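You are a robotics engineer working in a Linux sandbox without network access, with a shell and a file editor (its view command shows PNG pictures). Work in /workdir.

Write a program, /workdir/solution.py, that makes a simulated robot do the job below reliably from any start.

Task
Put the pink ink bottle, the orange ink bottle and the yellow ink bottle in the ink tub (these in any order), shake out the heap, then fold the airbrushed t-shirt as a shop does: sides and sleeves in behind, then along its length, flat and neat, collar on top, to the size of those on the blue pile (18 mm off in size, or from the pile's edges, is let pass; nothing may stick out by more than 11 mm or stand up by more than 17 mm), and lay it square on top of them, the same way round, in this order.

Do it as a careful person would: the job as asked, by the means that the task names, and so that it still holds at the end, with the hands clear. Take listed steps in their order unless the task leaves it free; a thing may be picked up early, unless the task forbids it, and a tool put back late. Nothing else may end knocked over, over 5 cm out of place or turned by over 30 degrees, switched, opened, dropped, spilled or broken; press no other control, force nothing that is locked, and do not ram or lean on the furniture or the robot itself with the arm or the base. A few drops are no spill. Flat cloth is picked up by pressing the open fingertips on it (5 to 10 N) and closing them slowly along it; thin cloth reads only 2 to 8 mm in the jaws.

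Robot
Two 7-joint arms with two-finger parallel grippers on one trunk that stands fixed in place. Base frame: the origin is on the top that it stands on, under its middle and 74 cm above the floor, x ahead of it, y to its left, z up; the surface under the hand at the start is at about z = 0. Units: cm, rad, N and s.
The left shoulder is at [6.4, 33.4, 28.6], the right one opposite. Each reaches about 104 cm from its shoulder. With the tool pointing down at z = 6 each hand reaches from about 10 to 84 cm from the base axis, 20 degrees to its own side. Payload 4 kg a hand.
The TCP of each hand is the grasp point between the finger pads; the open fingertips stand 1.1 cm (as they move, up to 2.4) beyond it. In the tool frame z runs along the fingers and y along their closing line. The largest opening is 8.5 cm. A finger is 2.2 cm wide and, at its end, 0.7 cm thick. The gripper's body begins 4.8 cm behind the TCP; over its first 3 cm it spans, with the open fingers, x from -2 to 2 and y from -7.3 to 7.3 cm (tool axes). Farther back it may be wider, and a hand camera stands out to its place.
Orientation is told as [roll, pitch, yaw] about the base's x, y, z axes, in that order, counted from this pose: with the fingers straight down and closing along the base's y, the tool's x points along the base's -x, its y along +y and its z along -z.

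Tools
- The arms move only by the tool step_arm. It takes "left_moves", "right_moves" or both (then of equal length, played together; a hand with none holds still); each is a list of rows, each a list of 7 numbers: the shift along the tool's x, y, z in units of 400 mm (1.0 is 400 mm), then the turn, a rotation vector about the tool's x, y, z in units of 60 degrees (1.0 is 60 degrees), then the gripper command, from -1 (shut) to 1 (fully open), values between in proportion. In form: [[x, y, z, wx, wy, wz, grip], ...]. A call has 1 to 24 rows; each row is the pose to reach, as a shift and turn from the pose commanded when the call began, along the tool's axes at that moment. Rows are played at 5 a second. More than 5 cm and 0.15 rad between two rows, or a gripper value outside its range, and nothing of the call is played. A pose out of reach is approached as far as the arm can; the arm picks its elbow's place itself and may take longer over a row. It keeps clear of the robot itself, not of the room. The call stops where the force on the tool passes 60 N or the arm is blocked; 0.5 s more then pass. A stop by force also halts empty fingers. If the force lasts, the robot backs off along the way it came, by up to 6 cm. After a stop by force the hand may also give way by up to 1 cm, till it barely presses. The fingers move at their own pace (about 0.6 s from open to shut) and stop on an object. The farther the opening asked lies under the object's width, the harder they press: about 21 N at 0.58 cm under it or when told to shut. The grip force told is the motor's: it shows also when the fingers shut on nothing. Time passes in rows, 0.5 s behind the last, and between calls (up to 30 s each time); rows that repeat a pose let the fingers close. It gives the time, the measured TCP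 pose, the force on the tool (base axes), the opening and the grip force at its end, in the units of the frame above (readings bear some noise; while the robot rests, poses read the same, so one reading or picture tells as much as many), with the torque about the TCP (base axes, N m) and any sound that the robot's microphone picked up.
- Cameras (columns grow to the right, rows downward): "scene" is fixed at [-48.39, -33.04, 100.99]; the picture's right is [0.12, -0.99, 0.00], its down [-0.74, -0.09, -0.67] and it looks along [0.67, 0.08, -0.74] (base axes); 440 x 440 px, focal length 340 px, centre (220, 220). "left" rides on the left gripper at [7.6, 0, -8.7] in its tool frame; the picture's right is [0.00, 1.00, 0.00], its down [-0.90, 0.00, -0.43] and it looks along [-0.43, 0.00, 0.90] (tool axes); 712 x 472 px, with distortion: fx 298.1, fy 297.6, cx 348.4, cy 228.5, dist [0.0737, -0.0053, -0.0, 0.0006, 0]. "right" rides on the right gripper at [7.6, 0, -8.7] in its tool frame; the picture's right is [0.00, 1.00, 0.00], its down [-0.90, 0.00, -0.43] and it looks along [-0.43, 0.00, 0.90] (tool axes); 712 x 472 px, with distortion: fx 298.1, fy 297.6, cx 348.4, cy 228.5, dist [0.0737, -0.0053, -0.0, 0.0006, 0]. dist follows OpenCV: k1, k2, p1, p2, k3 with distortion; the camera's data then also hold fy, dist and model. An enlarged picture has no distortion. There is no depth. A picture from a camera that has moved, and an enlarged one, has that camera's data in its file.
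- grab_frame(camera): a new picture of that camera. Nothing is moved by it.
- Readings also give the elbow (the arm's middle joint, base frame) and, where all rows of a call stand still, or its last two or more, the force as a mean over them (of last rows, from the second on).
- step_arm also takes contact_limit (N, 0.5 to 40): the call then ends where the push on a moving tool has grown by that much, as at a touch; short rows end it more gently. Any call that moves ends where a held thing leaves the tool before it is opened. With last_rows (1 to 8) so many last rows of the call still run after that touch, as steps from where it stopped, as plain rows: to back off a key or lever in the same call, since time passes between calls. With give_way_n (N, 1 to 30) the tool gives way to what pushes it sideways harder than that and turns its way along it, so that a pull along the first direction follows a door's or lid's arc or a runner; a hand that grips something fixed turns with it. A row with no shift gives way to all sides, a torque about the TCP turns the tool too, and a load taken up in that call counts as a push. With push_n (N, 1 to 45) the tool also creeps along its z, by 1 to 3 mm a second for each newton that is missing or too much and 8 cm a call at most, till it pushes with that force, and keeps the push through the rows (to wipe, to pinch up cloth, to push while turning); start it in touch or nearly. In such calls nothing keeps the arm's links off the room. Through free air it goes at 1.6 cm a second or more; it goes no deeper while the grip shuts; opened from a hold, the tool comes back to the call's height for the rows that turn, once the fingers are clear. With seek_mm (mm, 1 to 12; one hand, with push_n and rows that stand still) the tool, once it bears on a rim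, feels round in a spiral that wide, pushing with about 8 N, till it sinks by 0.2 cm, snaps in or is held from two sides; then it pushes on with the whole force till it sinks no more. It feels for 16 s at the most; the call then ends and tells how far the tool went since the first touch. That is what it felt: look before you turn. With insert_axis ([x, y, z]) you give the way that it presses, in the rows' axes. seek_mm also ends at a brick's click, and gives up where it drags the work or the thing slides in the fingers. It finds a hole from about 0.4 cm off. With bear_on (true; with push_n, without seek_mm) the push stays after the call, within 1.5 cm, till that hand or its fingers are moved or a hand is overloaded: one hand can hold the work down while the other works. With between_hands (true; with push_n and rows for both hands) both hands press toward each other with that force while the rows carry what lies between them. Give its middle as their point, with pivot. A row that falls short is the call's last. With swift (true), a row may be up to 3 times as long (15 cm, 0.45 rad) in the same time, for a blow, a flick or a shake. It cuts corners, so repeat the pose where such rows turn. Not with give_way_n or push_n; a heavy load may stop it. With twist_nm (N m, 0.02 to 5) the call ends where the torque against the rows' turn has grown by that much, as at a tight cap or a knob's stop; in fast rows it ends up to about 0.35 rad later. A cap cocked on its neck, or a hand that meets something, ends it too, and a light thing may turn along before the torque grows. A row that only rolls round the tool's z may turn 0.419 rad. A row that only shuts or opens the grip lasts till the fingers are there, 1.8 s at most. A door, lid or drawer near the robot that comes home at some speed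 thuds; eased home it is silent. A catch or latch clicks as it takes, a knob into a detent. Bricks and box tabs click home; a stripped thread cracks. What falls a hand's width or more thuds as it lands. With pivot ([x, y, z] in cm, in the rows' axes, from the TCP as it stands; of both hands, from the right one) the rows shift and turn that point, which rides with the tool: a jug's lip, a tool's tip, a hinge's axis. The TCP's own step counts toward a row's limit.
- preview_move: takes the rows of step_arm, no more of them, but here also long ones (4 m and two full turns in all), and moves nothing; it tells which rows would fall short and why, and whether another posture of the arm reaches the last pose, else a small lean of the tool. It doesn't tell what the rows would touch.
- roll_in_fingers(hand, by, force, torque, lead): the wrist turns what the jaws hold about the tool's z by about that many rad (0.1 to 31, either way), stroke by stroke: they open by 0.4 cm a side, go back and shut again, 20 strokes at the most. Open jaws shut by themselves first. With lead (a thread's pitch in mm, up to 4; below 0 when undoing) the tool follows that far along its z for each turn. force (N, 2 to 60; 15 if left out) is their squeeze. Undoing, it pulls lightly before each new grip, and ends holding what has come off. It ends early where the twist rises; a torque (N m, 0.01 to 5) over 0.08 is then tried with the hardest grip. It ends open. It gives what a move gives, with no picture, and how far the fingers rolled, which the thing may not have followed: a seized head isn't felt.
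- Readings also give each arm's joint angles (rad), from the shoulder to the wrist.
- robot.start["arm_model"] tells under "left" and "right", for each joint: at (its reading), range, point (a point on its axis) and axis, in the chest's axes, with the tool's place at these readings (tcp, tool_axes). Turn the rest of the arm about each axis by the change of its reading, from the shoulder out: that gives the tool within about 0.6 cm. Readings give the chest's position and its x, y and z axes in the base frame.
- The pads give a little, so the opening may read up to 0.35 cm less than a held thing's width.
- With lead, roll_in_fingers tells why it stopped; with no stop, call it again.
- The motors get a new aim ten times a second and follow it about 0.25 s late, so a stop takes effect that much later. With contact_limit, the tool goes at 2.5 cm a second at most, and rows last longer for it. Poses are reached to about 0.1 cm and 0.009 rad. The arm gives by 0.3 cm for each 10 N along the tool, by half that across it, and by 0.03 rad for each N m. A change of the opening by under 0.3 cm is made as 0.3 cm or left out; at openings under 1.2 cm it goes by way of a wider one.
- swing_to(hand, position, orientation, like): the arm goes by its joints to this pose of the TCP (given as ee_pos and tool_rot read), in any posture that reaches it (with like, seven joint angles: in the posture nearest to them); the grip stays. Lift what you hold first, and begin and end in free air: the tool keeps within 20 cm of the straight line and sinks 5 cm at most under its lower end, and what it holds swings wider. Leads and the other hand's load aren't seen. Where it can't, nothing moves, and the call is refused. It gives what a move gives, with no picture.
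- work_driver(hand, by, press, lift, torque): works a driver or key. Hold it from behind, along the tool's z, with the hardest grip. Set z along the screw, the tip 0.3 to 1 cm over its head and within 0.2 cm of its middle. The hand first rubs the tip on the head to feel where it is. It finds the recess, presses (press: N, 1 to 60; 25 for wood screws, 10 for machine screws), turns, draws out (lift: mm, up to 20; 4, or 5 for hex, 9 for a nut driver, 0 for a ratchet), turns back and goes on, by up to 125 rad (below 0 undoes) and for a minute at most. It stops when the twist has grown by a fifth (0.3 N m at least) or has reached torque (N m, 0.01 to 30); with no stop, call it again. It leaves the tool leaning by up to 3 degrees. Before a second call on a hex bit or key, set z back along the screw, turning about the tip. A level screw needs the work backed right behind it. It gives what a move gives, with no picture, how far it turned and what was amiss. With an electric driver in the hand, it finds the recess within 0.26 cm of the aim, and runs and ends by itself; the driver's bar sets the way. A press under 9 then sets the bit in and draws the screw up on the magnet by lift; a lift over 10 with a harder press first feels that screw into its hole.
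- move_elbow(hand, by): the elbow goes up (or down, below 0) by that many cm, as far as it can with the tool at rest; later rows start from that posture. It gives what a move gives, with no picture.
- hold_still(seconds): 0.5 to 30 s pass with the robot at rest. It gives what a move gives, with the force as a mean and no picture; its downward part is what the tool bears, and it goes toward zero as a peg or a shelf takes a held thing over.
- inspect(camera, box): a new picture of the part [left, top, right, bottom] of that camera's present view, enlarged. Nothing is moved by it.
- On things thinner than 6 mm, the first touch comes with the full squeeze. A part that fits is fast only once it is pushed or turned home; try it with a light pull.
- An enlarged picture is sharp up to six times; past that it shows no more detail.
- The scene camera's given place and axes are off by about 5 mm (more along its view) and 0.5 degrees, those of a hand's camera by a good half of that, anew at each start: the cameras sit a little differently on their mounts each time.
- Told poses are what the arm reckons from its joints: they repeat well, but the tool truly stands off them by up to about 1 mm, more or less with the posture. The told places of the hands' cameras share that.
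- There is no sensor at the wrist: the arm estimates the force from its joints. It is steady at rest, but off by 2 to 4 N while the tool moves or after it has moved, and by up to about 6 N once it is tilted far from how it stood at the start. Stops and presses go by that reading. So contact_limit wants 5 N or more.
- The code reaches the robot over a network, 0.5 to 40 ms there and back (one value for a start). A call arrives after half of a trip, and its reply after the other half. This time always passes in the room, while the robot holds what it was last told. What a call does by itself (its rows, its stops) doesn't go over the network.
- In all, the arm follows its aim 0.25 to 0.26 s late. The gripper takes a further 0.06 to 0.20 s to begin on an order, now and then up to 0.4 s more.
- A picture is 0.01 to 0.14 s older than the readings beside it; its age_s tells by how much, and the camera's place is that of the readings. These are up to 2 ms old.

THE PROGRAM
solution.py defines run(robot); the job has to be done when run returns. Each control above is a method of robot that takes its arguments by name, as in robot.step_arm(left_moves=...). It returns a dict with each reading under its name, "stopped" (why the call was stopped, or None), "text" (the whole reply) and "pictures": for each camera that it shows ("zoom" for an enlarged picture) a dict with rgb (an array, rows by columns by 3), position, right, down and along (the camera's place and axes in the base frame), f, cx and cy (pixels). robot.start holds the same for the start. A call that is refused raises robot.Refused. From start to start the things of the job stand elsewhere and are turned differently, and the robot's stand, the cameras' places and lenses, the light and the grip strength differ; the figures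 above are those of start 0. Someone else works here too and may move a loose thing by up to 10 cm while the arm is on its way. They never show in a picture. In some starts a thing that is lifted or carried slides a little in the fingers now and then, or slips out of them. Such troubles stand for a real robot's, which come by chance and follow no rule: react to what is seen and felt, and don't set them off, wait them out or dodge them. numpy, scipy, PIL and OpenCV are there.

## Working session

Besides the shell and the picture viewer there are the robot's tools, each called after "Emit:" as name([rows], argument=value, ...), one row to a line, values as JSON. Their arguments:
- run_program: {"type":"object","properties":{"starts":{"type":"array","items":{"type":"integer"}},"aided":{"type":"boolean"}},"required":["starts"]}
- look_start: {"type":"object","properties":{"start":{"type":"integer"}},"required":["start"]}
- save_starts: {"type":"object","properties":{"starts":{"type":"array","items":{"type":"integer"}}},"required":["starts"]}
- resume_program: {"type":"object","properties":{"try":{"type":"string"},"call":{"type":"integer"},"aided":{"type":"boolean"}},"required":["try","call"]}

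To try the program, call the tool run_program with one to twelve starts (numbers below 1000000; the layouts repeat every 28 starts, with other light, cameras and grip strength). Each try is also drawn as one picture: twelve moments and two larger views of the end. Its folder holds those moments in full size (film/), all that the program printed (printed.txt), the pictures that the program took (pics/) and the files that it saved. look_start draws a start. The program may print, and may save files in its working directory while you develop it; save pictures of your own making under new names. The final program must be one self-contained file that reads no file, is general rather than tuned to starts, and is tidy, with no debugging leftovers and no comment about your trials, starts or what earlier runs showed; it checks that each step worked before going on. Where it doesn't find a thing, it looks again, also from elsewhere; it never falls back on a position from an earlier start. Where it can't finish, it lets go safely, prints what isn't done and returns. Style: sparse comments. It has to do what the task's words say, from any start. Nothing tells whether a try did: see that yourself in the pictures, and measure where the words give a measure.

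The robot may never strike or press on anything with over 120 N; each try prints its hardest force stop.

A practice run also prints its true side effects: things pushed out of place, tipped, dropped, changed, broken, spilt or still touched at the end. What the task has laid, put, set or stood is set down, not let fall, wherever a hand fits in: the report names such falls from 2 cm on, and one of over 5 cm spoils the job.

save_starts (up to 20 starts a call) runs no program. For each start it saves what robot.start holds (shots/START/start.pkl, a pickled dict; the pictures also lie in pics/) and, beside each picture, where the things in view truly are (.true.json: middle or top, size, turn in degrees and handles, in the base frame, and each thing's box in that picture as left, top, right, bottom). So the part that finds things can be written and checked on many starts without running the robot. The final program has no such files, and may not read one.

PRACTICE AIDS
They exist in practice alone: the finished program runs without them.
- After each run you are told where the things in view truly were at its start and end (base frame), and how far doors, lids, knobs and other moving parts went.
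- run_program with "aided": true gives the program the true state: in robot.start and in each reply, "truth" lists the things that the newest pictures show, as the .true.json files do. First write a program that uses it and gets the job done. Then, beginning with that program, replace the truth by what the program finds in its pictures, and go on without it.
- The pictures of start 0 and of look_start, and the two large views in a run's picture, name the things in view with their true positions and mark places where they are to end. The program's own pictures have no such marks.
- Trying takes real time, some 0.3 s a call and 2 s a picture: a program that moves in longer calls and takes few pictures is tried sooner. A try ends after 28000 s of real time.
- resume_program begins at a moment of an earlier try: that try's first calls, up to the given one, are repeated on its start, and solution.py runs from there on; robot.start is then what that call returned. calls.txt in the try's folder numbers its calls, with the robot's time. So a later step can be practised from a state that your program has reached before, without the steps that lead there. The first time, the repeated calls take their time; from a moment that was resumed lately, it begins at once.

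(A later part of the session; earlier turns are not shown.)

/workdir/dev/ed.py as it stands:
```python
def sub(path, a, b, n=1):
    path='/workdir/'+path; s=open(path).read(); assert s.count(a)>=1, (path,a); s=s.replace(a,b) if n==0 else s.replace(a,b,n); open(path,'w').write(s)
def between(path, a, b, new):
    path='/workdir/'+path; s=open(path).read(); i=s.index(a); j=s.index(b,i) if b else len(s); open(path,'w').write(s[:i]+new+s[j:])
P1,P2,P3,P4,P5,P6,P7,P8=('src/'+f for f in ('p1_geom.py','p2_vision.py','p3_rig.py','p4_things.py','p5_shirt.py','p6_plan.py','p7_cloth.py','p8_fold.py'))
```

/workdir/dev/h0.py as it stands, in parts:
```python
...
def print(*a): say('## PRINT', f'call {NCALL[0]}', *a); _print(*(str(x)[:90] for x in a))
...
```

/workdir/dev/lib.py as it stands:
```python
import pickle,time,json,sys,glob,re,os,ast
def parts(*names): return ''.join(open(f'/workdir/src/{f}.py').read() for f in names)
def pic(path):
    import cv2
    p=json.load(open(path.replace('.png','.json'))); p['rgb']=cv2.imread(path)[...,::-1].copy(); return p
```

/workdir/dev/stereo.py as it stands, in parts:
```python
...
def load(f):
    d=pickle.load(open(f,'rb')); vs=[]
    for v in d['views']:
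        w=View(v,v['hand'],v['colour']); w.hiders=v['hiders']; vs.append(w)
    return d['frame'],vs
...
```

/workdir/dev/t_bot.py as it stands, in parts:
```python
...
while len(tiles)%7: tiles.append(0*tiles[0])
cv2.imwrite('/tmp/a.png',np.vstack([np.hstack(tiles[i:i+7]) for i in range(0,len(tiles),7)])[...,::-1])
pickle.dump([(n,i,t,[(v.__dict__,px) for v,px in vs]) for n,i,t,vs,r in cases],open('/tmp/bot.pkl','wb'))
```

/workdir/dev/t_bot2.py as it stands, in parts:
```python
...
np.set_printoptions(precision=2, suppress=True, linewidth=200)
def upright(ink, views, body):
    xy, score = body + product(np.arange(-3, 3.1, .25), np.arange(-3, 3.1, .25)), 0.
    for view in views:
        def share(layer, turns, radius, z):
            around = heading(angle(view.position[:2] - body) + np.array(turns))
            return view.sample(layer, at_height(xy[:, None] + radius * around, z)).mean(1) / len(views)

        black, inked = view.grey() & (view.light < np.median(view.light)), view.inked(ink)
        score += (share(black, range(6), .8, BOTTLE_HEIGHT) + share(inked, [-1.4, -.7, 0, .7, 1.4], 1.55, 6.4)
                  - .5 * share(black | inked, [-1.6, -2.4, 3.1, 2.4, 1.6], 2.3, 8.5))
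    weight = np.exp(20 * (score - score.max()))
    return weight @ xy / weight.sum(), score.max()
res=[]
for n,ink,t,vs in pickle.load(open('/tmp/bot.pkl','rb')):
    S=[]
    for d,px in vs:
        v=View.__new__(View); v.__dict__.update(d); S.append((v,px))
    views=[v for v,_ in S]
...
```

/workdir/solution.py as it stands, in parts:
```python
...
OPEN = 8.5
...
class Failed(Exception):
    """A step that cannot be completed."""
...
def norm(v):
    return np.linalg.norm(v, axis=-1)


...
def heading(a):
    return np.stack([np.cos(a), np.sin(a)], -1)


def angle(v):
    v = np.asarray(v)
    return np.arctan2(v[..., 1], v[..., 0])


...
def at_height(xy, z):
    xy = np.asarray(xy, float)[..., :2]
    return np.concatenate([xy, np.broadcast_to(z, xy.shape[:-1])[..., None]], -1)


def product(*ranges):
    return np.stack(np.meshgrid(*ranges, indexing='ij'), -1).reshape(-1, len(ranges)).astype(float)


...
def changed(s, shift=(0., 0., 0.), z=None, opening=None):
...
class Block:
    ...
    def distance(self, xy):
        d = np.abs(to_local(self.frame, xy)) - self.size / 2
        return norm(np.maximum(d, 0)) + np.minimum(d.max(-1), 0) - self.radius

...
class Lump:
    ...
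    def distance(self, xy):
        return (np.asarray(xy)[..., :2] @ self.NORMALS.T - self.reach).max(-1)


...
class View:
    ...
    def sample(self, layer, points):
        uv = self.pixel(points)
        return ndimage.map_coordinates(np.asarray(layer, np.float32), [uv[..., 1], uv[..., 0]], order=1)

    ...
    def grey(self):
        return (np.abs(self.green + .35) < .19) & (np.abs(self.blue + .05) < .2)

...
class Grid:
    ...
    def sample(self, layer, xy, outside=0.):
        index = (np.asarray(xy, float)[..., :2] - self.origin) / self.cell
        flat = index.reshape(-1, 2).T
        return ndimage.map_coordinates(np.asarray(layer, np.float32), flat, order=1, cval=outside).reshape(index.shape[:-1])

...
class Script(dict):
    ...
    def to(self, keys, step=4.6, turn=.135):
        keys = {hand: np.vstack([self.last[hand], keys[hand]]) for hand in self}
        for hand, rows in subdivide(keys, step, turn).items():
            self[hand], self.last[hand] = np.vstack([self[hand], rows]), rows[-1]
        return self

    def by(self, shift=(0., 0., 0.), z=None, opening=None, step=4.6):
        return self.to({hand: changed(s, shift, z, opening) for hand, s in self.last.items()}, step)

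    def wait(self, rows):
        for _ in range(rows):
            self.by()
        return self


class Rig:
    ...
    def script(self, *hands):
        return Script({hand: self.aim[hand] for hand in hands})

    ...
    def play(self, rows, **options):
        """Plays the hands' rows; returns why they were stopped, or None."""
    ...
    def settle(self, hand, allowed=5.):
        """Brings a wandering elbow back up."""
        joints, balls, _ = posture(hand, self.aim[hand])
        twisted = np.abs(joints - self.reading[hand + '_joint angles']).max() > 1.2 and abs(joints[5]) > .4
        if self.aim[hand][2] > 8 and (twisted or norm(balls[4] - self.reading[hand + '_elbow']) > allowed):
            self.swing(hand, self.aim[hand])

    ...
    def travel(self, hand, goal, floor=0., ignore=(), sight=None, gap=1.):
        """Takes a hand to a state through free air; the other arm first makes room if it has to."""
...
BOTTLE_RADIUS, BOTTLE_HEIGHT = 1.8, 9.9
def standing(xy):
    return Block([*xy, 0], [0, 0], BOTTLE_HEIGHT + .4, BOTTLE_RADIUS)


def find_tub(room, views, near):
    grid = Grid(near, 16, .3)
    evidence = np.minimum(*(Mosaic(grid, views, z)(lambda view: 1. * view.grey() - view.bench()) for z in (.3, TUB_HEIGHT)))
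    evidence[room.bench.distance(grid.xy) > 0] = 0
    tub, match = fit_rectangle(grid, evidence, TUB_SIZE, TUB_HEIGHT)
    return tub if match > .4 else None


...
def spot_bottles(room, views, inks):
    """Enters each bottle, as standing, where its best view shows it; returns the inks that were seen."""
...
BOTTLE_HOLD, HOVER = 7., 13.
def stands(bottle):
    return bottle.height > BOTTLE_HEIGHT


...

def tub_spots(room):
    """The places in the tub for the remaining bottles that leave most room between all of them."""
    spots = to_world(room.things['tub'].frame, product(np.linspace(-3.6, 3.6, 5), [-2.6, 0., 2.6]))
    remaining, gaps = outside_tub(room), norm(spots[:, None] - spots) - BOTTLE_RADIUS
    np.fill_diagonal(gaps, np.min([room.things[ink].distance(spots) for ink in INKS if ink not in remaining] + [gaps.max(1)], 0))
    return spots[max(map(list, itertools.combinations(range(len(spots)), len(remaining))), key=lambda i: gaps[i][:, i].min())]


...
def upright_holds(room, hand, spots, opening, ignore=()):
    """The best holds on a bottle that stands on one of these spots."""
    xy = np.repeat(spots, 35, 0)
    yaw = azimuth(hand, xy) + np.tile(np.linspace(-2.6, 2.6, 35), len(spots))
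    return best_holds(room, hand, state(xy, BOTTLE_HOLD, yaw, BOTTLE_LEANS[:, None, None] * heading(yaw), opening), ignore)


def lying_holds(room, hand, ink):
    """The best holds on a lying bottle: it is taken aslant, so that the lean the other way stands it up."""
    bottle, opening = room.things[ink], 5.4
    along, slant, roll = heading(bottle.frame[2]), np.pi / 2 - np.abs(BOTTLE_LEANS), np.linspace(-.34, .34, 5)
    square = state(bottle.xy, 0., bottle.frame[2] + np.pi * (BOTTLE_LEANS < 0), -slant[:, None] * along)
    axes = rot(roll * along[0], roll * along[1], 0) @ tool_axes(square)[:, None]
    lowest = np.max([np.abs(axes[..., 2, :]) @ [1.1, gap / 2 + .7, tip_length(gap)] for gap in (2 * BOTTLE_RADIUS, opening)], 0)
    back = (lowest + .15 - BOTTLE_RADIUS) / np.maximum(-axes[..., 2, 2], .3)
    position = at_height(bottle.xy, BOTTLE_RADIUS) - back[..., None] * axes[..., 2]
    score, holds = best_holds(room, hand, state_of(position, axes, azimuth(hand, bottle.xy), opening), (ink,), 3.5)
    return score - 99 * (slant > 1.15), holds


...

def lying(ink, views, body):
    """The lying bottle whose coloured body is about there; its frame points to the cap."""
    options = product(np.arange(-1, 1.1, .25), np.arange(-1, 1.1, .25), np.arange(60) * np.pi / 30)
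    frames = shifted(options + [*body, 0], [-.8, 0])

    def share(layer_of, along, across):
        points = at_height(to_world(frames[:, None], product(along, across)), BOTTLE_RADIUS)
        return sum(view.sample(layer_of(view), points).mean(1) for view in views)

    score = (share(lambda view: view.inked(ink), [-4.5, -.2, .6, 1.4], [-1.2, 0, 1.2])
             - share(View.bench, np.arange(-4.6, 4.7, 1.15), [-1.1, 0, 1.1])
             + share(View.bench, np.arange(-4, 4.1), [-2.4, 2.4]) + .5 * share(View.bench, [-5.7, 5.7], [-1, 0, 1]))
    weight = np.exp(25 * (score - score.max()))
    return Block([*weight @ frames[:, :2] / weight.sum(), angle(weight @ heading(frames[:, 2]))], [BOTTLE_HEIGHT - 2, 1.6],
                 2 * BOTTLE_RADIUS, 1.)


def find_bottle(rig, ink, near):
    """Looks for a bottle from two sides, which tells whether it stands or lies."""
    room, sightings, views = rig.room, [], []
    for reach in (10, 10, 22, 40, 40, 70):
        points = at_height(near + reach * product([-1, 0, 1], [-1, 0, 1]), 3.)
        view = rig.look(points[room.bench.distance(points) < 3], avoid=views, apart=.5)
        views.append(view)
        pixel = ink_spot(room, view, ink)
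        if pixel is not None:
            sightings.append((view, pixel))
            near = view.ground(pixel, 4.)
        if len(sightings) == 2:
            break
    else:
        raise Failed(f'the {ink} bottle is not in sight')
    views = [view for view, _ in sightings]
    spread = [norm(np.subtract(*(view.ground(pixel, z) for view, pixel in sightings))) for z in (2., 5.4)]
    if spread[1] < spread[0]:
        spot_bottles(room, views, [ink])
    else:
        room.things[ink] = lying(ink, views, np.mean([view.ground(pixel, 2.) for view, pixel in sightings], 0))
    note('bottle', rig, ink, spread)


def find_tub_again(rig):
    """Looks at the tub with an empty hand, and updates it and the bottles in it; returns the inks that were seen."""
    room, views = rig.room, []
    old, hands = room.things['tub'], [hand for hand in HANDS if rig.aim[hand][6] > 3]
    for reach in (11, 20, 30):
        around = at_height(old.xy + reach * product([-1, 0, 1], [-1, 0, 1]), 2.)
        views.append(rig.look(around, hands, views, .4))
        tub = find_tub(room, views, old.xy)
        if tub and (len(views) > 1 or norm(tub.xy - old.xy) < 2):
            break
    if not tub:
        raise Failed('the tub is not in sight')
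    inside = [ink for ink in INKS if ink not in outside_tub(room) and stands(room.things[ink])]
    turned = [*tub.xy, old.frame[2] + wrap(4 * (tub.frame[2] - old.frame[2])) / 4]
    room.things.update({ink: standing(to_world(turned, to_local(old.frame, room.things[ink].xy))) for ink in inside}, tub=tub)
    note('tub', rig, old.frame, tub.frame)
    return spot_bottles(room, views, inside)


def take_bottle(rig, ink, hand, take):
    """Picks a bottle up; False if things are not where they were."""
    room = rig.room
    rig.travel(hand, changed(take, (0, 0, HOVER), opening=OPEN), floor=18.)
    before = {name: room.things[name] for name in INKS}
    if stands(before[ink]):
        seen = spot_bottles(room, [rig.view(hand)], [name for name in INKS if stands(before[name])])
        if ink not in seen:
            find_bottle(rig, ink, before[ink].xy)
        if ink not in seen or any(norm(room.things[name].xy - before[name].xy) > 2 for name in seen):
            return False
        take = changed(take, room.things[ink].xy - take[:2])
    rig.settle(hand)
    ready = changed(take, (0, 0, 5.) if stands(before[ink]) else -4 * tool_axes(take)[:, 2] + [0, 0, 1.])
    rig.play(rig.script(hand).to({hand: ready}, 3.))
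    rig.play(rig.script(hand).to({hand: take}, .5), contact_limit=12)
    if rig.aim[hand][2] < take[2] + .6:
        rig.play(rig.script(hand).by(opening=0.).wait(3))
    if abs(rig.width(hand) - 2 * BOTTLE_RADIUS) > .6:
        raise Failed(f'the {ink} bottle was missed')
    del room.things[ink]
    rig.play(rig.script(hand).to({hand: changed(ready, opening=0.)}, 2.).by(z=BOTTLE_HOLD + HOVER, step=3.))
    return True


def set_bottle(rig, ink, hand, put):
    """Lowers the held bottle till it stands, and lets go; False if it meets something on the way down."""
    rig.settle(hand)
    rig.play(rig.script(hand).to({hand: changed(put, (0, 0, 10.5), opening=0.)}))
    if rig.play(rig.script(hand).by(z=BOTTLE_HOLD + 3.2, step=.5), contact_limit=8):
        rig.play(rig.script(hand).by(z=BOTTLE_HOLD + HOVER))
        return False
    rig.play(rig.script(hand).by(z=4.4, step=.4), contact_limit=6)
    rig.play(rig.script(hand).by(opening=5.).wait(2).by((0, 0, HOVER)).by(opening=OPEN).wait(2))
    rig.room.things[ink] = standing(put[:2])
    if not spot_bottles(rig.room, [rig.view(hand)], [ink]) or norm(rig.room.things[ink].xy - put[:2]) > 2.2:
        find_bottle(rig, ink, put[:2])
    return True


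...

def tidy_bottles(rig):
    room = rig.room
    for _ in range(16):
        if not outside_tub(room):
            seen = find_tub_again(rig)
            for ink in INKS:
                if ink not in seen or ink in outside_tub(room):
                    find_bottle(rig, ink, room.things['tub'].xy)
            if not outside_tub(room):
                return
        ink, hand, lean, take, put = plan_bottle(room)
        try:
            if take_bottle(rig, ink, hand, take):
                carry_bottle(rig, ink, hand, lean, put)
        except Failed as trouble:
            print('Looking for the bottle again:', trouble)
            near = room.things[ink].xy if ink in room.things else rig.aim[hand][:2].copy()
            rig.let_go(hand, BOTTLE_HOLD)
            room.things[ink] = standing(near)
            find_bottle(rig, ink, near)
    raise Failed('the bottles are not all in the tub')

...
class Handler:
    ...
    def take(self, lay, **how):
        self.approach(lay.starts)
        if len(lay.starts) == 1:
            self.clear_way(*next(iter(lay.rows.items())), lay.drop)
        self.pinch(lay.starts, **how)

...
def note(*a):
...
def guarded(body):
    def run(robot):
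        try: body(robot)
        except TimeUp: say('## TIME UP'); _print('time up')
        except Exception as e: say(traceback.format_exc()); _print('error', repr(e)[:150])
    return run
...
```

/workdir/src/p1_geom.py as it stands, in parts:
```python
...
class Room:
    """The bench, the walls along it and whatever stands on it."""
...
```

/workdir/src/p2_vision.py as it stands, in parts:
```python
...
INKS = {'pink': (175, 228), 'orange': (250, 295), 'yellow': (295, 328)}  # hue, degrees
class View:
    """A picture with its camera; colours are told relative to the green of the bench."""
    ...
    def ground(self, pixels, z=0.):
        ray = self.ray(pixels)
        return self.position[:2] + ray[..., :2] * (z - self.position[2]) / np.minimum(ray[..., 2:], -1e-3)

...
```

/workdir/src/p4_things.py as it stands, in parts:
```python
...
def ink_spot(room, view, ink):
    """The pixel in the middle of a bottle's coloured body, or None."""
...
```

```bash
cd /workdir; grep -n -B3 -A3 "STOP" runs/028_start2/log.txt | sed -n 1,200p | cut -c1-210 | grep -A6 -B3 "3\.[45]" | head -30; echo; grep -n "STOP\|plan\|PRINT" runs/028_start24/log.txt | cut -c1-230 | head -40
```

```text
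58-[50 t=120.8 R=170] swin  {'hand': 'left'} |l [47.65, 13.82, 19.95] F[1.3, 3.5, -1.4] w3.46 e[23, 35, 67] 
59-[51 t=121.7 R=172] step 1  |l [47.66, 13.93, 17.46] F[1.1, 3.2, -1.2] w3.46 e[26, 36, 66] 
60-[52 t=125.2 R=177] step 15 {'contact_limit': 8} |l [47.67, 13.94, 10.21] F[0.6, 2.0, -0.3] w3.46 e[34, 36, 60] 
61:[53 t=128.5 R=181] step 15 {'contact_limit': 6} |l [47.67, 13.89, 5.76] F[2.0, 3.7, 0.5] w3.46 e[38, 36, 55] STOP stopped in row 14 (left hand): the force on the tool changed by as much as was asked; the com
62-[54 t=131.6 R=185] step 9  |l [47.62, 13.96, 18.72] F[2.7, 3.5, -2.0] w8.53 e[24, 38, 66] 
63-[55 t=131.6 R=186] grab  {'camera': 'left'} 
64-## R=187 call 55 bottle plan 6.4 pink left 7 [48.07 12.99  7.   -0.44  0.   -0.    6.  ] None
--
75-## tub held 65 [  7.5  -12.57   0.92] [  7.69 -12.45   0.93] [([7.8, -12.3, 0.4], 53.0)]
76-[66 t=159.2 R=221] step 1  |l [5.46, -11.0, 17.57] F[0.4, -0.5, 1.4] w3.46 e[11, 15, 66] 
77-[67 t=163.5 R=227] step 15 {'contact_limit': 8} |l [5.44, -11.06, 10.24] F[-0.1, 1.9, 0.4] w3.46 e[11, 10, 64] 
78:[68 t=165.8 R=230] step 15 {'contact_limit': 6} |l [5.37, -11.03, 7.46] F[1.2, 1.1, 1.9] w3.46 e[11, 8, 62] STOP stopped in row 9 (left hand): the force on the tool changed by as much as was asked; the comma
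79-[69 t=169.0 R=233] step 9  |l [5.38, -11.05, 20.43] F[1.7, 0.2, 0.7] w8.53 e[11, 16, 67] 
80-[70 t=169.0 R=234] grab  {'camera': 'left'} 
81-## R=237 call 70 bottle plan 5.648879676122928 orange left 1 [23.09 -1.03  3.02  0.45  0.48  0.43  5.4 ] [23.78 15.59  7.   -0.78 -0.67  0.66  5.  ]
--
103-[90 t=217.5 R=295] step 10 {'contact_limit': 12} |r [26.67, 12.51, 3.04] F[0.4, 0.3, 0.2] w5.4 e[39, -14, 45] 
104-[91 t=219.0 R=297] step 4  |r [26.68, 12.51, 3.04] F[0.4, 0.0, 0.4] w3.53 e[40, -14, 45] 
105-[92 t=221.9 R=300] step 8  |r [29.57, 10.27, 19.82] F[-0.1, -1.5, 0.1] w3.53 e[34, -19, 56] 
106:[93 t=224.1 R=303] step 14  |r [26.77, 3.32, 19.89] F[0.5, 1.7, 0.8] w0.0 e[20, -14, 63] STOP stopped in row 9 (right hand): the held thing left the tool; the commanded pose is now the measured one
107-   TEXT heard: thud
108-## PRINT call 93 Looking for the bottle again: stopped in row 9 (right hand): the held thing left the tool; the commanded pose is now the measured one
109-[94 t=225.0 R=304] step 2  |r [26.75, 3.33, 19.85] F[0.6, 1.8, 0.6] w0.0 e[20, -14, 63] 
--
123-[106 t=246.2 R=328] step 7  |r [45.66, -16.24, 49.87] F[1.2, 1.1, -1.0] w8.53 e[-1, -37, 70] 
124-[107 t=249.5 R=331] step 14  |l [19.3, -4.1, 15.55] F[1.9, 0.9, 4.9] w8.53 e[17, 1, 53] 
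125-[108 t=250.9 R=333] step 4  |l [20.06, -6.8, 6.37] F[1.8, 1.7, 3.7] w5.4 e[18, -3, 46] 
126:[109 t=253.6 R=335] step 10 {'contact_limit': 12} |l [19.54, -4.69, 3.53] F[2.2, 1.0, 7.6] w5.4 e[19, -3, 46] STOP stopped in row 10 (left hand): the force on the tool changed by as much as was asked; the c
127-## PRINT call 109 Looking for the bottle again: the orange bottle was missed
128-[110 t=256.1 R=337] step 8  |l [19.44, -4.87, 18.93] F[1.6, 1.4, 3.9] w8.53 e[17, 1, 54] 

29:## R=84 call 27 bottle plan 6.4 pink left 7 [ 28.64 -13.19   7.    -1.11   0.    -0.     6.  ] None
38:## PRINT call 35 Looking for the bottle again: test
45:## R=128 call 40 bottle plan 6.4 orange left 7 [24.98 -7.53  7.   -1.13  0.   -0.    6.  ] None
53:## PRINT call 47 Looking for the bottle again: test
61:## R=160 call 53 bottle plan 6.262352941176471 orange left 7 [21.66 -9.06  7.   -1.67 -0.   -0.    6.  ] None
73:[64 t=135.7 R=188] step 15 {'contact_limit': 6} |l [17.61, -16.09, 7.41] F[-0.5, -0.8, 1.7] w3.56 e[13, 6, 60] STOP stopped in row 9 (left hand): the force on the tool changed by as much as was asked; the commanded pose now li
76:## R=193 call 66 bottle plan 5.9411764705882355 yellow left 7 [16.62 -0.51  7.   -0.5   0.   -0.    6.  ] None
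88:[77 t=158.0 R=219] step 15 {'contact_limit': 6} |l [11.33, -15.88, 7.41] F[1.1, 1.9, -0.1] w3.56 e[9, 6, 61] STOP stopped in row 10 (left hand): the force on the tool changed by as much as was asked; the commanded pose now l
91:## R=224 call 79 bottle plan 4.783072122249614 pink right 15 [ 25.71 -12.86   3.39   2.99   0.25  -0.39   5.4 ] [42.13 10.48  7.    0.72  0.94  0.83  5.  ]
105:[93 t=201.2 R=279] step 15 {'contact_limit': 6} |r [42.21, 10.43, 5.65] F[2.8, -3.1, 2.5] w3.56 e[38, -9, 41] STOP stopped in row 14 (right hand): the force on the tool changed by as much as was asked; the commanded pose now 
117:## R=300 call 103 bottle plan 6.800753088223546 pink left 4 [44.17 14.6   3.06 -1.31 -0.13 -1.12  5.4 ] [27.87 11.96  7.   -0.77 -0.34  0.33  5.  ]
122:## PRINT call 107 Looking for the bottle again: the pink bottle was missed
141:## R=340 call 124 bottle plan 6.8252807067271135 pink left 4 [44.04  8.77  2.16 -1.34  0.25 -1.07  5.4 ] [28.2   8.09  7.   -0.84 -0.31  0.35  5.  ]
173:## R=444 call 154 bottle plan 6.729137775366594 pink right 4 [31.39  5.6   3.06  2.08 -0.88  0.71  5.4 ] [37.33 -8.73  7.    0.66 -0.37 -0.29  5.  ]
184:[165 t=352.4 R=494] step 15 {'contact_limit': 6} |r [37.27, -8.71, 7.13] F[0.1, -1.0, 1.7] w3.49 e[31, -14, 57] STOP stopped in row 10 (right hand): the force on the tool changed by as much as was asked; the commanded pose now
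187:## R=501 call 167 bottle plan 4.90774314070766 pink left 6 [36.21 -9.6   7.   -0.95 -0.09  0.13  6.  ] None
192:## R=518 call 171 bottle plan 6.078823529411765 pink left 7 [36.39 -9.29  7.   -0.95  0.   -0.    6.  ] None
205:[183 t=385.0 R=553] step 15 {'contact_limit': 8} |l [10.16, -17.32, 17.27] F[0.1, 2.4, 0.3] w3.49 e[12, 10, 63] STOP stopped in row 3 (left hand): the force on the tool changed by as much as was asked; the commanded pose now l
214:[191 t=399.4 R=582] step 15 {'contact_limit': 8} |l [11.39, -15.81, 17.28] F[1.3, 0.9, 0.6] w3.49 e[11, 11, 64] STOP stopped in row 3 (left hand): the force on the tool changed by as much as was asked; the commanded pose now l
223:[199 t=415.3 R=607] step 15 {'contact_limit': 8} |l [11.25, -15.93, 17.27] F[-0.4, 0.6, -0.5] w3.49 e[11, 11, 64] STOP stopped in row 3 (left hand): the force on the tool changed by as much as was asked; the commanded pose now
232:[207 t=429.6 R=628] step 15 {'contact_limit': 8} |l [11.28, -16.03, 17.27] F[-0.4, 0.6, 0.8] w3.49 e[11, 11, 64] STOP stopped in row 3 (left hand): the force on the tool changed by as much as was asked; the commanded pose now 
238:## PRINT call 211 Looking for the bottle again: the pink bottle could not be set down
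249:## R=658 call 220 bottle plan 5.987058823529412 pink left 7 [48.    1.58  7.   -0.64  0.   -0.    6.  ] None
261:[231 t=468.8 R=681] step 15 {'contact_limit': 8} |l [11.42, -16.01, 17.3] F[-0.6, 1.0, 1.0] w3.53 e[10, 11, 64] STOP stopped in row 2 (left hand): the force on the tool changed by as much as was asked; the commanded pose now l
271:[240 t=485.9 R=708] step 15 {'contact_limit': 8} |l [11.4, -16.05, 17.31] F[0.3, 1.0, -0.6] w3.53 e[8, 11, 64] STOP stopped in row 3 (left hand): the force on the tool changed by as much as was asked; the commanded pose now li
280:[248 t=499.9 R=732] step 15 {'contact_limit': 8} |l [11.38, -15.86, 17.28] F[0.0, 0.6, 1.1] w3.53 e[8, 11, 64] STOP stopped in row 3 (left hand): the force on the tool changed by as much as was asked; the commanded pose now li
289:[256 t=514.3 R=751] step 15 {'contact_limit': 8} |l [11.32, -15.92, 17.32] F[0.1, 0.8, 1.0] w3.53 e[8, 11, 64] STOP stopped in row 2 (left hand): the force on the tool changed by as much as was asked; the commanded pose now li
295:## PRINT call 260 Looking for the bottle again: the pink bottle could not be set down
298:[263 t=528.5 R=770] step 22 {'contact_limit': 7} |l [48.83, 3.86, 7.12] F[-0.1, 1.8, 2.1] w3.53 e[34, 25, 59] STOP stopped in row 22 (left hand): the force on the tool changed by as much as was asked; the commanded pose now l
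306:## R=781 call 269 bottle plan 5.987058823529412 pink left 7 [47.99  1.43  7.   -0.64  0.   -0.    6.  ] None
318:[280 t=554.3 R=804] step 15 {'contact_limit': 8} |l [11.4, -16.06, 17.26] F[-1.2, 2.2, 2.3] w3.56 e[7, 11, 64] STOP stopped in row 2 (left hand): the force on the tool changed by as much as was asked; the commanded pose now li
327:[288 t=571.9 R=841] step 15 {'contact_limit': 8} |l [11.29, -15.9, 17.29] F[0.2, 1.3, 1.6] w3.56 e[11, 11, 64] STOP stopped in row 2 (left hand): the force on the tool changed by as much as was asked; the commanded pose now li
336:[296 t=586.5 R=867] step 15 {'contact_limit': 8} |l [11.28, -15.98, 17.3] F[-1.2, 0.8, 0.2] w3.56 e[11, 11, 64] STOP stopped in row 3 (left hand): the force on the tool changed by as much as was asked; the commanded pose now l
345:[304 t=600.4 R=892] step 15 {'contact_limit': 8} |l [11.35, -15.88, 17.31] F[-0.2, 2.0, 2.1] w3.56 e[11, 11, 64] STOP stopped in row 2 (left hand): the force on the tool changed by as much as was asked; the commanded pose now 
351:## PRINT call 308 Looking for the bottle again: the pink bottle could not be set down
362:## R=935 call 317 bottle plan 5.987058823529412 pink left 7 [47.62  1.46  7.   -0.65  0.   -0.    6.  ] None
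374:[328 t=640.2 R=962] step 15 {'contact_limit': 8} |l [11.31, -15.85, 17.32] F[0.0, 0.7, 1.3] w3.46 e[10, 11, 64] STOP stopped in row 3 (left hand): the force on the tool changed by as much as was asked; the commanded pose now l
384:[337 t=657.1 R=993] step 15 {'contact_limit': 8} |l [11.38, -15.92, 17.33] F[-0.3, 1.2, 0.5] w3.46 e[8, 11, 64] STOP stopped in row 3 (left hand): the force on the tool changed by as much as was asked; the commanded pose now l
393:[345 t=671.0 R=1023] step 15 {'contact_limit': 8} |l [11.33, -15.9, 17.32] F[0.0, 1.7, 1.4] w3.46 e[8, 11, 64] STOP stopped in row 3 (left hand): the force on the tool changed by as much as was asked; the commanded pose now li
402:[353 t=687.0 R=1055] step 15 {'contact_limit': 8} |l [11.24, -15.93, 17.3] F[1.0, 1.2, -1.0] w3.46 e[8, 11, 64] STOP stopped in row 2 (left hand): the force on the tool changed by as much as was asked; the commanded pose now l
```

```bash
cd /workdir; sed -n 196,225p runs/028_start24/log.txt | cut -c1-200; cat > dev/t_x.py <<'E'
from lib import *
import cv2, numpy as np
d=sys.argv[1]; calls=[int(x) for x in sys.argv[2:]]
files=[f for f in sorted(glob.glob(f'/workdir/runs/{d}/pics/*.png')) if not os.path.basename(f).startswith('000')]
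G=[int(l[1:].split()[0]) for l in open(f'/workdir/runs/{d}/log.txt') if '] grab' in l or '] insp' in l]
ims=[]
for c in calls:
    i=int(np.searchsorted(G,c,'right'))-1; im=cv2.imread(files[i]); print(c,G[i],files[i]); im=cv2.resize(im,(712,472)); cv2.putText(im,str(G[i]),(5,20),0,.7,(0,255,255),2); ims.append(im)
while len(ims)%2: ims.append(0*ims[0])
cv2.imwrite('/tmp/a.png',np.vstack([np.hstack(ims[i:i+2]) for i in range(0,len(ims),2)]))
E
cd dev; python t_x.py 028_start24 181 188
```

```text
[175 t=373.3 R=526] step 10 {'contact_limit': 12} |l [36.38, -9.24, 6.98] F[-0.9, 1.1, 1.9] w6.01 e[27, 12, 59] 
[176 t=375.1 R=528] step 4  |l [36.38, -9.25, 6.98] F[-1.1, 1.2, 1.9] w3.49 e[27, 12, 59] 
[177 t=376.8 R=532] step 6  |l [36.36, -9.28, 20.02] F[-0.6, 2.0, -0.7] w3.49 e[24, 17, 63] 
[178 t=378.6 R=537] step 5  |r [48.13, -24.48, 49.97] F[1.2, -2.3, -0.2] w8.5 e[-3, -29, 70] 
[179 t=381.2 R=543] swin  {'hand': 'right'} |r [48.15, -24.43, 49.98] F[0.9, -0.7, 1.9] w8.5 e[-2, -35, 70] 
[180 t=382.9 R=546] step 6  |l [10.17, -17.22, 19.91] F[0.0, 1.2, 0.1] w3.49 e[12, 11, 64] 
[181 t=382.9 R=548] grab  {'camera': 'left'} 
## tub held 181 [ 13.35 -17.39   0.91] [ 13.39 -17.42   0.91] [([13.2, -17.6, 0.4], 52.0)]
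[182 t=383.8 R=550] step 1  |l [10.14, -17.22, 17.44] F[1.0, 0.3, -0.9] w3.49 e[12, 10, 63] 
[183 t=385.0 R=553] step 15 {'contact_limit': 8} |l [10.16, -17.32, 17.27] F[0.1, 2.4, 0.3] w3.49 e[12, 10, 63] STOP stopped in row 3 (left hand): the force on the tool changed by as much as was asked
[184 t=385.7 R=554] step 1  |l [10.15, -17.2, 20.04] F[0.8, 1.0, -0.8] w3.49 e[12, 11, 64] 
[185 t=388.6 R=560] step 10  |l [48.9, 3.81, 25.9] F[2.5, 2.3, 0.9] w3.49 e[27, 30, 65] 
[186 t=391.1 R=565] step 8  |r [24.36, -4.41, 38.0] F[2.1, -1.2, 0.0] w8.5 e[6, -34, 71] 
[187 t=391.1 R=566] grab  {'camera': 'right'} 
## tub 187 [ 13.35 -17.39   0.91] [ 13.38 -17.46   0.92] [([13.2, -17.6, 0.4], 52.0)]
[188 t=394.1 R=572] step 6  |r [39.38, -26.29, 38.04] F[0.9, -1.5, 2.0] w8.5 e[6, -33, 71] 
[189 t=397.5 R=578] step 10  |l [11.43, -15.75, 20.03] F[0.3, 1.5, -1.7] w3.49 e[11, 12, 65] 
[190 t=398.2 R=580] step 1  |l [11.39, -15.83, 17.55] F[0.9, 3.0, 0.8] w3.49 e[11, 11, 64] 
[191 t=399.4 R=582] step 15 {'contact_limit': 8} |l [11.39, -15.81, 17.28] F[1.3, 0.9, 0.6] w3.49 e[11, 11, 64] STOP stopped in row 3 (left hand): the force on the tool changed by as much as was asked
[192 t=400.9 R=585] step 1  |l [11.35, -15.84, 19.88] F[-0.3, 1.9, -0.9] w3.49 e[11, 12, 65] 
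[193 t=403.9 R=589] step 10  |l [48.92, 3.63, 25.9] F[2.6, 3.7, 2.0] w3.49 e[27, 30, 65] 
[194 t=406.1 R=592] step 6  |r [24.36, -4.27, 37.97] F[0.5, -2.2, -0.3] w8.5 e[6, -34, 71] 
[195 t=406.1 R=593] grab  {'camera': 'right'} 
## tub 195 [ 13.38 -17.46   0.92] [ 13.36 -17.48   0.92] [([13.2, -17.6, 0.4], 52.0)]
[196 t=409.3 R=598] step 6  |r [39.37, -26.27, 38.01] F[0.8, -0.4, 0.2] w8.5 e[6, -34, 71] 
[197 t=412.6 R=603] step 10  |l [11.24, -15.93, 19.99] F[-0.2, 1.7, 0.2] w3.49 e[11, 12, 65] 
[198 t=414.1 R=605] step 1  |l [11.26, -15.91, 17.5] F[-0.9, 0.8, -0.1] w3.49 e[11, 11, 64] 
[199 t=415.3 R=607] step 15 {'contact_limit': 8} |l [11.25, -15.93, 17.27] F[-0.4, 0.6, -0.5] w3.49 e[11, 11, 64] STOP stopped in row 3 (left hand): the force on the tool changed by as much as was ask
[200 t=416.0 R=608] step 1  |l [11.22, -15.87, 20.03] F[0.7, 1.5, -1.0] w3.49 e[11, 12, 65] 
[201 t=419.5 R=613] step 10  |l [48.8, 3.65, 25.82] F[0.7, 2.6, 1.2] w3.49 e[28, 30, 65] 
181 181 /workdir/runs/028_start24/pics/221_left.png
188 187 /workdir/runs/028_start24/pics/227_right.png
```

View /tmp/a.png

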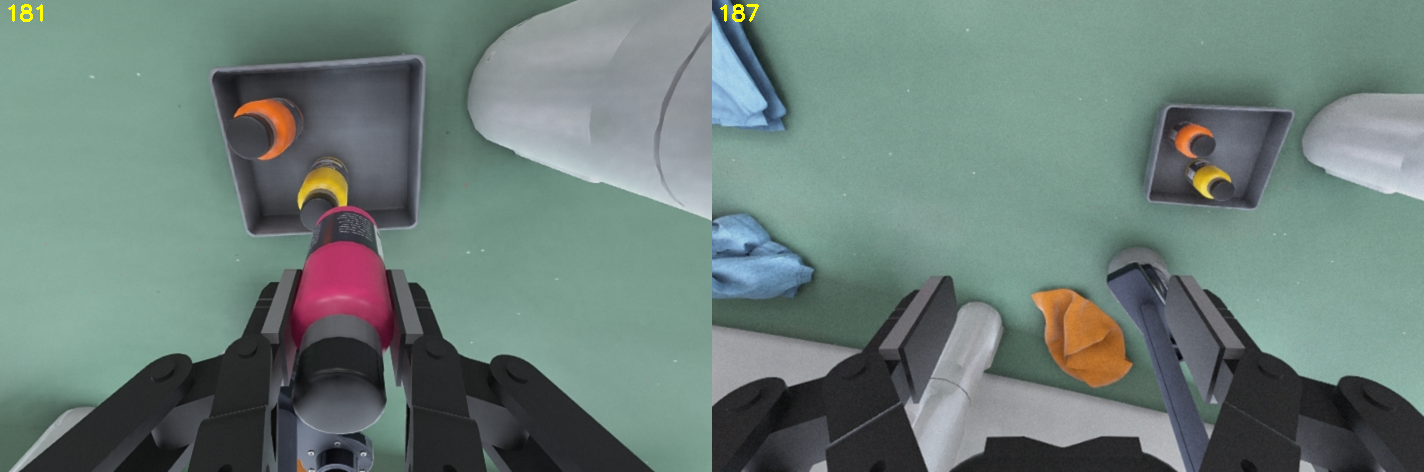

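```bash
cd /workdir/dev; cat > t_y.py <<'E'
from lib import *
exec(parts('p1_geom','p2_vision','p3_rig','p4_things'))
np.set_printoptions(precision=1, suppress=True, linewidth=200)
def room_of(path):
    d=pickle.load(open(path,'rb')); T={}
    for k,v in d.items():
        o=(Block if 'frame' in v else Lump).__new__(Block if 'frame' in v else Lump); o.__dict__.update(v); T[k]=o
    b=T.pop('bench'); r=Room(b,[1]); r.things.update(T); return r
d='/workdir/runs/'+sys.argv[1]; room=room_of(d+'/room.pkl')
files=[f for f in sorted(glob.glob(d+'/pics/*.png')) if not os.path.basename(f).startswith('000')]
G=[int(l[1:].split()[0]) for l in open(d+'/log.txt') if '] grab' in l]
for f,c in zip(files,G):
    if c>int(sys.argv[2]): break
    v=View(pic(f),'left' if 'left' in f else 'right'); out=[]
    for ink in INKS:
        px=ink_spot(room,v,ink); out.append(None if px is None else v.ground(px,5.))
    print(c,os.path.basename(f),*out)
E
python t_y.py 028_start24 190; grep "## tub\|## BOT" ../runs/028_start24/log.txt | head -20 | cut -c1-150
```

```text
2 003_left.png None None None
3 004_right.png None None None
5 006_right.png [ 29.1 -13.3] [25.6 -8.4] [17.  -1.5]
10 013_left.png None None None
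18 023_left.png None None None
20 026_right.png [ 25.7 -18.5] None None
27 034_left.png None None None
29 037_left.png [ 29.  -13.5] [25.2 -8. ] [16.2 -0.4]
38 049_left.png [ 24.7 -13.2] [25.  -8.6] [16.4 -1.3]
40 051_left.png [ 26.3 -12.8] [25.5 -7.9] [16.5 -0.8]
42 054_left.png [ 25.3 -13.6] [25.3 -8.4] [16.4 -0.8]
50 064_left.png [ 25.1 -13.4] [21.9 -9.5] [16.8 -1.2]
53 068_left.png [ 25.3 -12.1] [21.5 -9.1] [16.5 -1.1]
55 070_left.png [ 25. -14.] [21.8 -9.6] [16.7 -1. ]
61 077_left.png [ 24.8 -14.5] None None
66 083_left.png [ 24.8 -14.5] [ 18.1 -16.4] [16.8 -0.4]
68 086_left.png None [ 17.7 -16.5] [16.9 -1.3]
74 093_left.png [ 24.6 -14.2] [ 18.  -16.5] None
79 099_left.png [ 24.6 -14.2] [ 17.9 -16.5] [ 11.7 -15.9]
95 122_right.png None None None
98 125_left.png [43.9 11.5] None [ 16.2 -13. ]
103 131_right.png [43.1 11.9] None None
112 141_right.png [44.   9.2] None None
124 154_right.png [43.7 10. ] None None
148 184_left.png [31.1  5.3] None None
152 189_right.png [29.9  6.4] None None
154 191_right.png [30.2  5.2] None None
167 206_right.png [36.6 -9.3] [ 16.3 -16.8] None
171 210_left.png [36.7 -9.7] None [  7.6 -15.7]
173 212_left.png [36.6 -9.7] [ 16.4 -16.2] [  8.2 -15.6]
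181 221_left.png None [ 17.8 -16.4] [ 11.8 -16. ]
187 227_right.png None [ 18.2 -16.1] [ 11.8 -15.8]
## BOTTLE 40 pink [ 26.13 -13.52   2.93] 3.6 [0.31 1.9 ] [([26.0, -13.8, 1.8], -100.0, 90)]
## BOTTLE 53 orange [21.66 -9.06  0.  ] 10.3 [1.72 0.66] [([21.4, -9.2, 5.0], 26.0, 0)]
## tub held 61 [ 13.35 -17.39   0.91] [ 13.26 -17.56   0.91] [([13.2, -17.6, 0.4], 52.0)]
## tub held 74 [ 13.35 -17.39   0.91] [ 13.37 -17.48   0.9 ] [([13.2, -17.6, 0.4], 52.0)]
## BOTTLE 103 pink [43.87 11.96  1.63] 3.6 [0.88 1.05] [([43.5, 11.5, 5.0], -167.0, 0)]
## BOTTLE 124 pink [44.2   8.09  1.8 ] 3.6 [1.06 1.11] [([43.8, 9.5, 5.0], -66.0, 0)]
## BOTTLE 154 pink [29.33  7.27 -0.85] 3.6 [0.35 1.45] [([29.5, 6.9, 1.8], -140.0, 90)]
## tub held 181 [ 13.35 -17.39   0.91] [ 13.39 -17.42   0.91] [([13.2, -17.6, 0.4], 52.0)]
## tub 187 [ 13.35 -17.39   0.91] [ 13.38 -17.46   0.92] [([13.2, -17.6, 0.4], 52.0)]
## tub 195 [ 13.38 -17.46   0.92] [ 13.36 -17.48   0.92] [([13.2, -17.6, 0.4], 52.0)]
## tub 203 [ 13.36 -17.48   0.92] [ 13.42 -17.47   0.92] [([13.2, -17.6, 0.4], 52.0)]
## tub 211 [ 13.42 -17.47   0.92] [ 13.42 -17.49   0.92] [([13.2, -17.6, 0.4], 52.0)]
## BOTTLE 220 pink [48.    1.58  0.  ] 10.3 [0.97 0.9 ] [([48.1, 1.3, 5.0], -103.0, 0)]
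## tub held 229 [ 13.42 -17.49   0.92] [ 13.29 -17.58   0.93] [([13.2, -17.6, 0.4], 52.0)]
## tub 236 [ 13.42 -17.49   0.92] [ 13.39 -17.5    0.92] [([13.2, -17.6, 0.4], 52.0)]
## tub 244 [ 13.39 -17.5    0.92] [ 13.44 -17.45   0.92] [([13.2, -17.6, 0.4], 52.0)]
## tub 252 [ 13.44 -17.45   0.92] [ 13.42 -17.48   0.92] [([13.2, -17.6, 0.4], 52.0)]
## tub 260 [ 13.42 -17.48   0.92] [ 13.43 -17.53   0.92] [([13.2, -17.6, 0.4], 52.0)]
## BOTTLE 269 pink [47.99  1.43  0.  ] 10.3 [0.96 0.89] [([48.0, 1.2, 5.0], -101.0, 0)]
## tub held 278 [ 13.43 -17.53   0.92] [ 13.31 -17.59   0.94] [([13.2, -17.6, 0.4], 52.0)]
```

```bash
cd /workdir; cp -r src /tmp/src_028; cd dev; python - <<'E'
from ed import *
sub(P4,'''def lying(ink, views, body):''','''def upright(ink, views, body):
    """Where a standing bottle would best account for a coloured body about there, and how well (2 at the most)."""
    xy, score = body + product(np.arange(-3, 3.1, .25), np.arange(-3, 3.1, .25)), 0.

    def share(view, layer, turns, radius, z):
        around = heading(angle(view.position[:2] - body) + np.array(turns))
        return view.sample(layer, at_height(xy[:, None] + radius * around, z)).mean(1) / len(views)

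    for view in views:
        black, inked = view.grey() & (view.light < np.median(view.light)), view.inked(ink)
        score += (share(view, black, range(6), .8, BOTTLE_HEIGHT) + share(view, inked, [-1.4, -.7, 0, .7, 1.4], 1.55, 6.4)
                  - .5 * share(view, black | inked, [-1.6, -2.4, 3.1, 2.4, 1.6], 2.3, 8.5))
    weight = np.exp(20 * (score - score.max()))
    return weight @ xy / weight.sum(), score.max()


def lying(ink, views, body):''')
between(P4,'''    spread = [norm(np.subtract''','''def find_tub_again''','''    xy, fit = upright(ink, views, np.mean([view.ground(pixel, 5.) for view, pixel in sightings], 0))
    if fit > (1.2 if room.things['tub'].distance(xy) < 0 else 1.45):
        room.things[ink] = standing(xy)
    else:
        room.things[ink] = lying(ink, views, np.mean([view.ground(pixel, 2.) for view, pixel in sightings], 0))
    note('bottle', rig, ink, [fit])


''')
sub(P4,"avoid=views, apart=.5)","avoid=views, apart=.6)")
sub(P4,'''    return spot_bottles(room, views, inside)
''','''    return spot_bottles(room, views, standing_near(room, tub.xy, 13.))
''')
sub(P4,'''def tub_spots(room):''','''def standing_near(room, xy, reach):
    return [ink for ink in INKS if ink in room.things and stands(room.things[ink]) and norm(room.things[ink].xy - xy) < reach]


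def tub_spots(room):''')
sub(P4,"[name for name in INKS if stands(before[name])])","standing_near(room, before[ink].xy, 12.))")
sub(P4,'''    rig.play(rig.script(hand).to({hand: take}, .5), contact_limit=12)
    if rig.aim[hand][2] < take[2] + .6:
''','''    for limit in (10, 7):
        if norm(rig.aim[hand][:3] - take[:3]) > .7:
            rig.play(rig.script(hand).to({hand: take}, .5), contact_limit=limit)
    if norm(rig.aim[hand][:3] - take[:3]) < 1.5:
''')
between(P4,'def set_bottle','def tidy_bottles','''def set_bottle(rig, ink, hand, put, highest):
    """Lowers the held bottle till it stands, and lets go; False if it meets something with the hand higher than that."""
    rig.settle(hand)
    rig.play(rig.script(hand).to({hand: changed(put, (0, 0, 10.5), opening=0.)}))
    if rig.play(rig.script(hand).by(z=highest, step=.5), contact_limit=8):
        rig.play(rig.script(hand).by(z=BOTTLE_HOLD + HOVER))
        return False
    rig.play(rig.script(hand).by(z=4.4, step=.4), contact_limit=6)
    rig.play(rig.script(hand).by(opening=5.).wait(2).by(z=BOTTLE_HOLD + HOVER).by(opening=OPEN).wait(2))
    rig.room.things[ink] = standing(put[:2])
    if not spot_bottles(rig.room, [rig.view(hand)], [ink]) or norm(rig.room.things[ink].xy - put[:2]) > 2.2:
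        find_bottle(rig, ink, put[:2])
    return True


def carry_bottle(rig, ink, hand, lean, put):
    """Stands the held bottle on the bench at that state or, without one, in the tub."""
    room, sure = rig.room, put is not None
    for _ in range(4):
        goal = upright_holds(room, hand, tub_spots(room), 5.)[1][lean] if put is None else put
        rig.travel(hand, changed(goal, (0, 0, HOVER), opening=0.), floor=BOTTLE_HOLD + HOVER)
        if (sure or tub_unmoved(rig, hand)) and set_bottle(rig, ink, hand, goal, BOTTLE_HOLD + (6. if sure else 3.2)):
            return
        find_tub_again(rig)
        sure = True
    raise Failed(f'the {ink} bottle could not be set down')


''')
sub(P4,'def take_bottle','''def tub_unmoved(rig, hand):
    """Whether a hand that holds a bottle over the tub sees it where it was."""
    view, old = rig.view(hand), rig.room.things['tub']
    view.hiders = np.vstack([view.hiders, [[*changed(rig.aim[hand], (0, 0, z))[:3], 2.3] for z in (-6, -4, -2, 0, 2)]])
    tub = find_tub(rig.room, [view], old.xy)
    note('tub held', rig, old.frame, tub and tub.frame)
    return tub is not None and norm(tub.xy - old.xy) < 1.5


def take_bottle''')
# lying hold: nearer to the foot
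sub(P4,"    position = at_height(bottle.xy, BOTTLE_RADIUS) - back","    position = at_height(bottle.xy - np.cos(slant)[:, None, None] * along, BOTTLE_RADIUS) - back")
E
cat > e17.py <<'E'
_run = run
run = guarded(_run)
E
cd ..; dev/b.sh "" 7200 dev/e17.py; tail -5 solution.py; sed -n 118,135p src/p6_plan.py
```

```text
2895 solution.py
    Folder.plan_ahead = lambda s: None
    f = resumed(robot, quick=True); f.room.things['pile'] = f.reach.kept_free = f.work = f.home = pile; return f
_run = run
run = guarded(_run)
STARTS=[]; LIMIT=7200
                score = .5 * np.minimum(one[:, None], two) + .25 * (one[:, None] + two) + np.minimum(gap - 3, 0) - 99 * (gap < 0)
                i, j = np.unravel_index(score.argmax(), score.shape)
                if gap[i, j] > 0:
                    found.append((score[i, j], {first: a[i], OTHER[first]: b[j]}))
    return found


def with_leans(room, keys, fixed, wishes=None):
    """The hands' keys with leans that keep them clear of the room and of each other."""
    hands = sorted(keys, key=lambda hand: -norm(keys[hand][-1][:2] - SHOULDER[hand][:2]))
    other = None
    for hand in (hands + hands[:1])[:2 * len(hands) - 1]:
        keys[hand] = fit_leans(room, hand, keys[hand], fixed, other, wish=wishes[hand] if wishes else 0.)[0]
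        other = posture(hand, keys[hand])[1]
    return keys


def middle(states):
```

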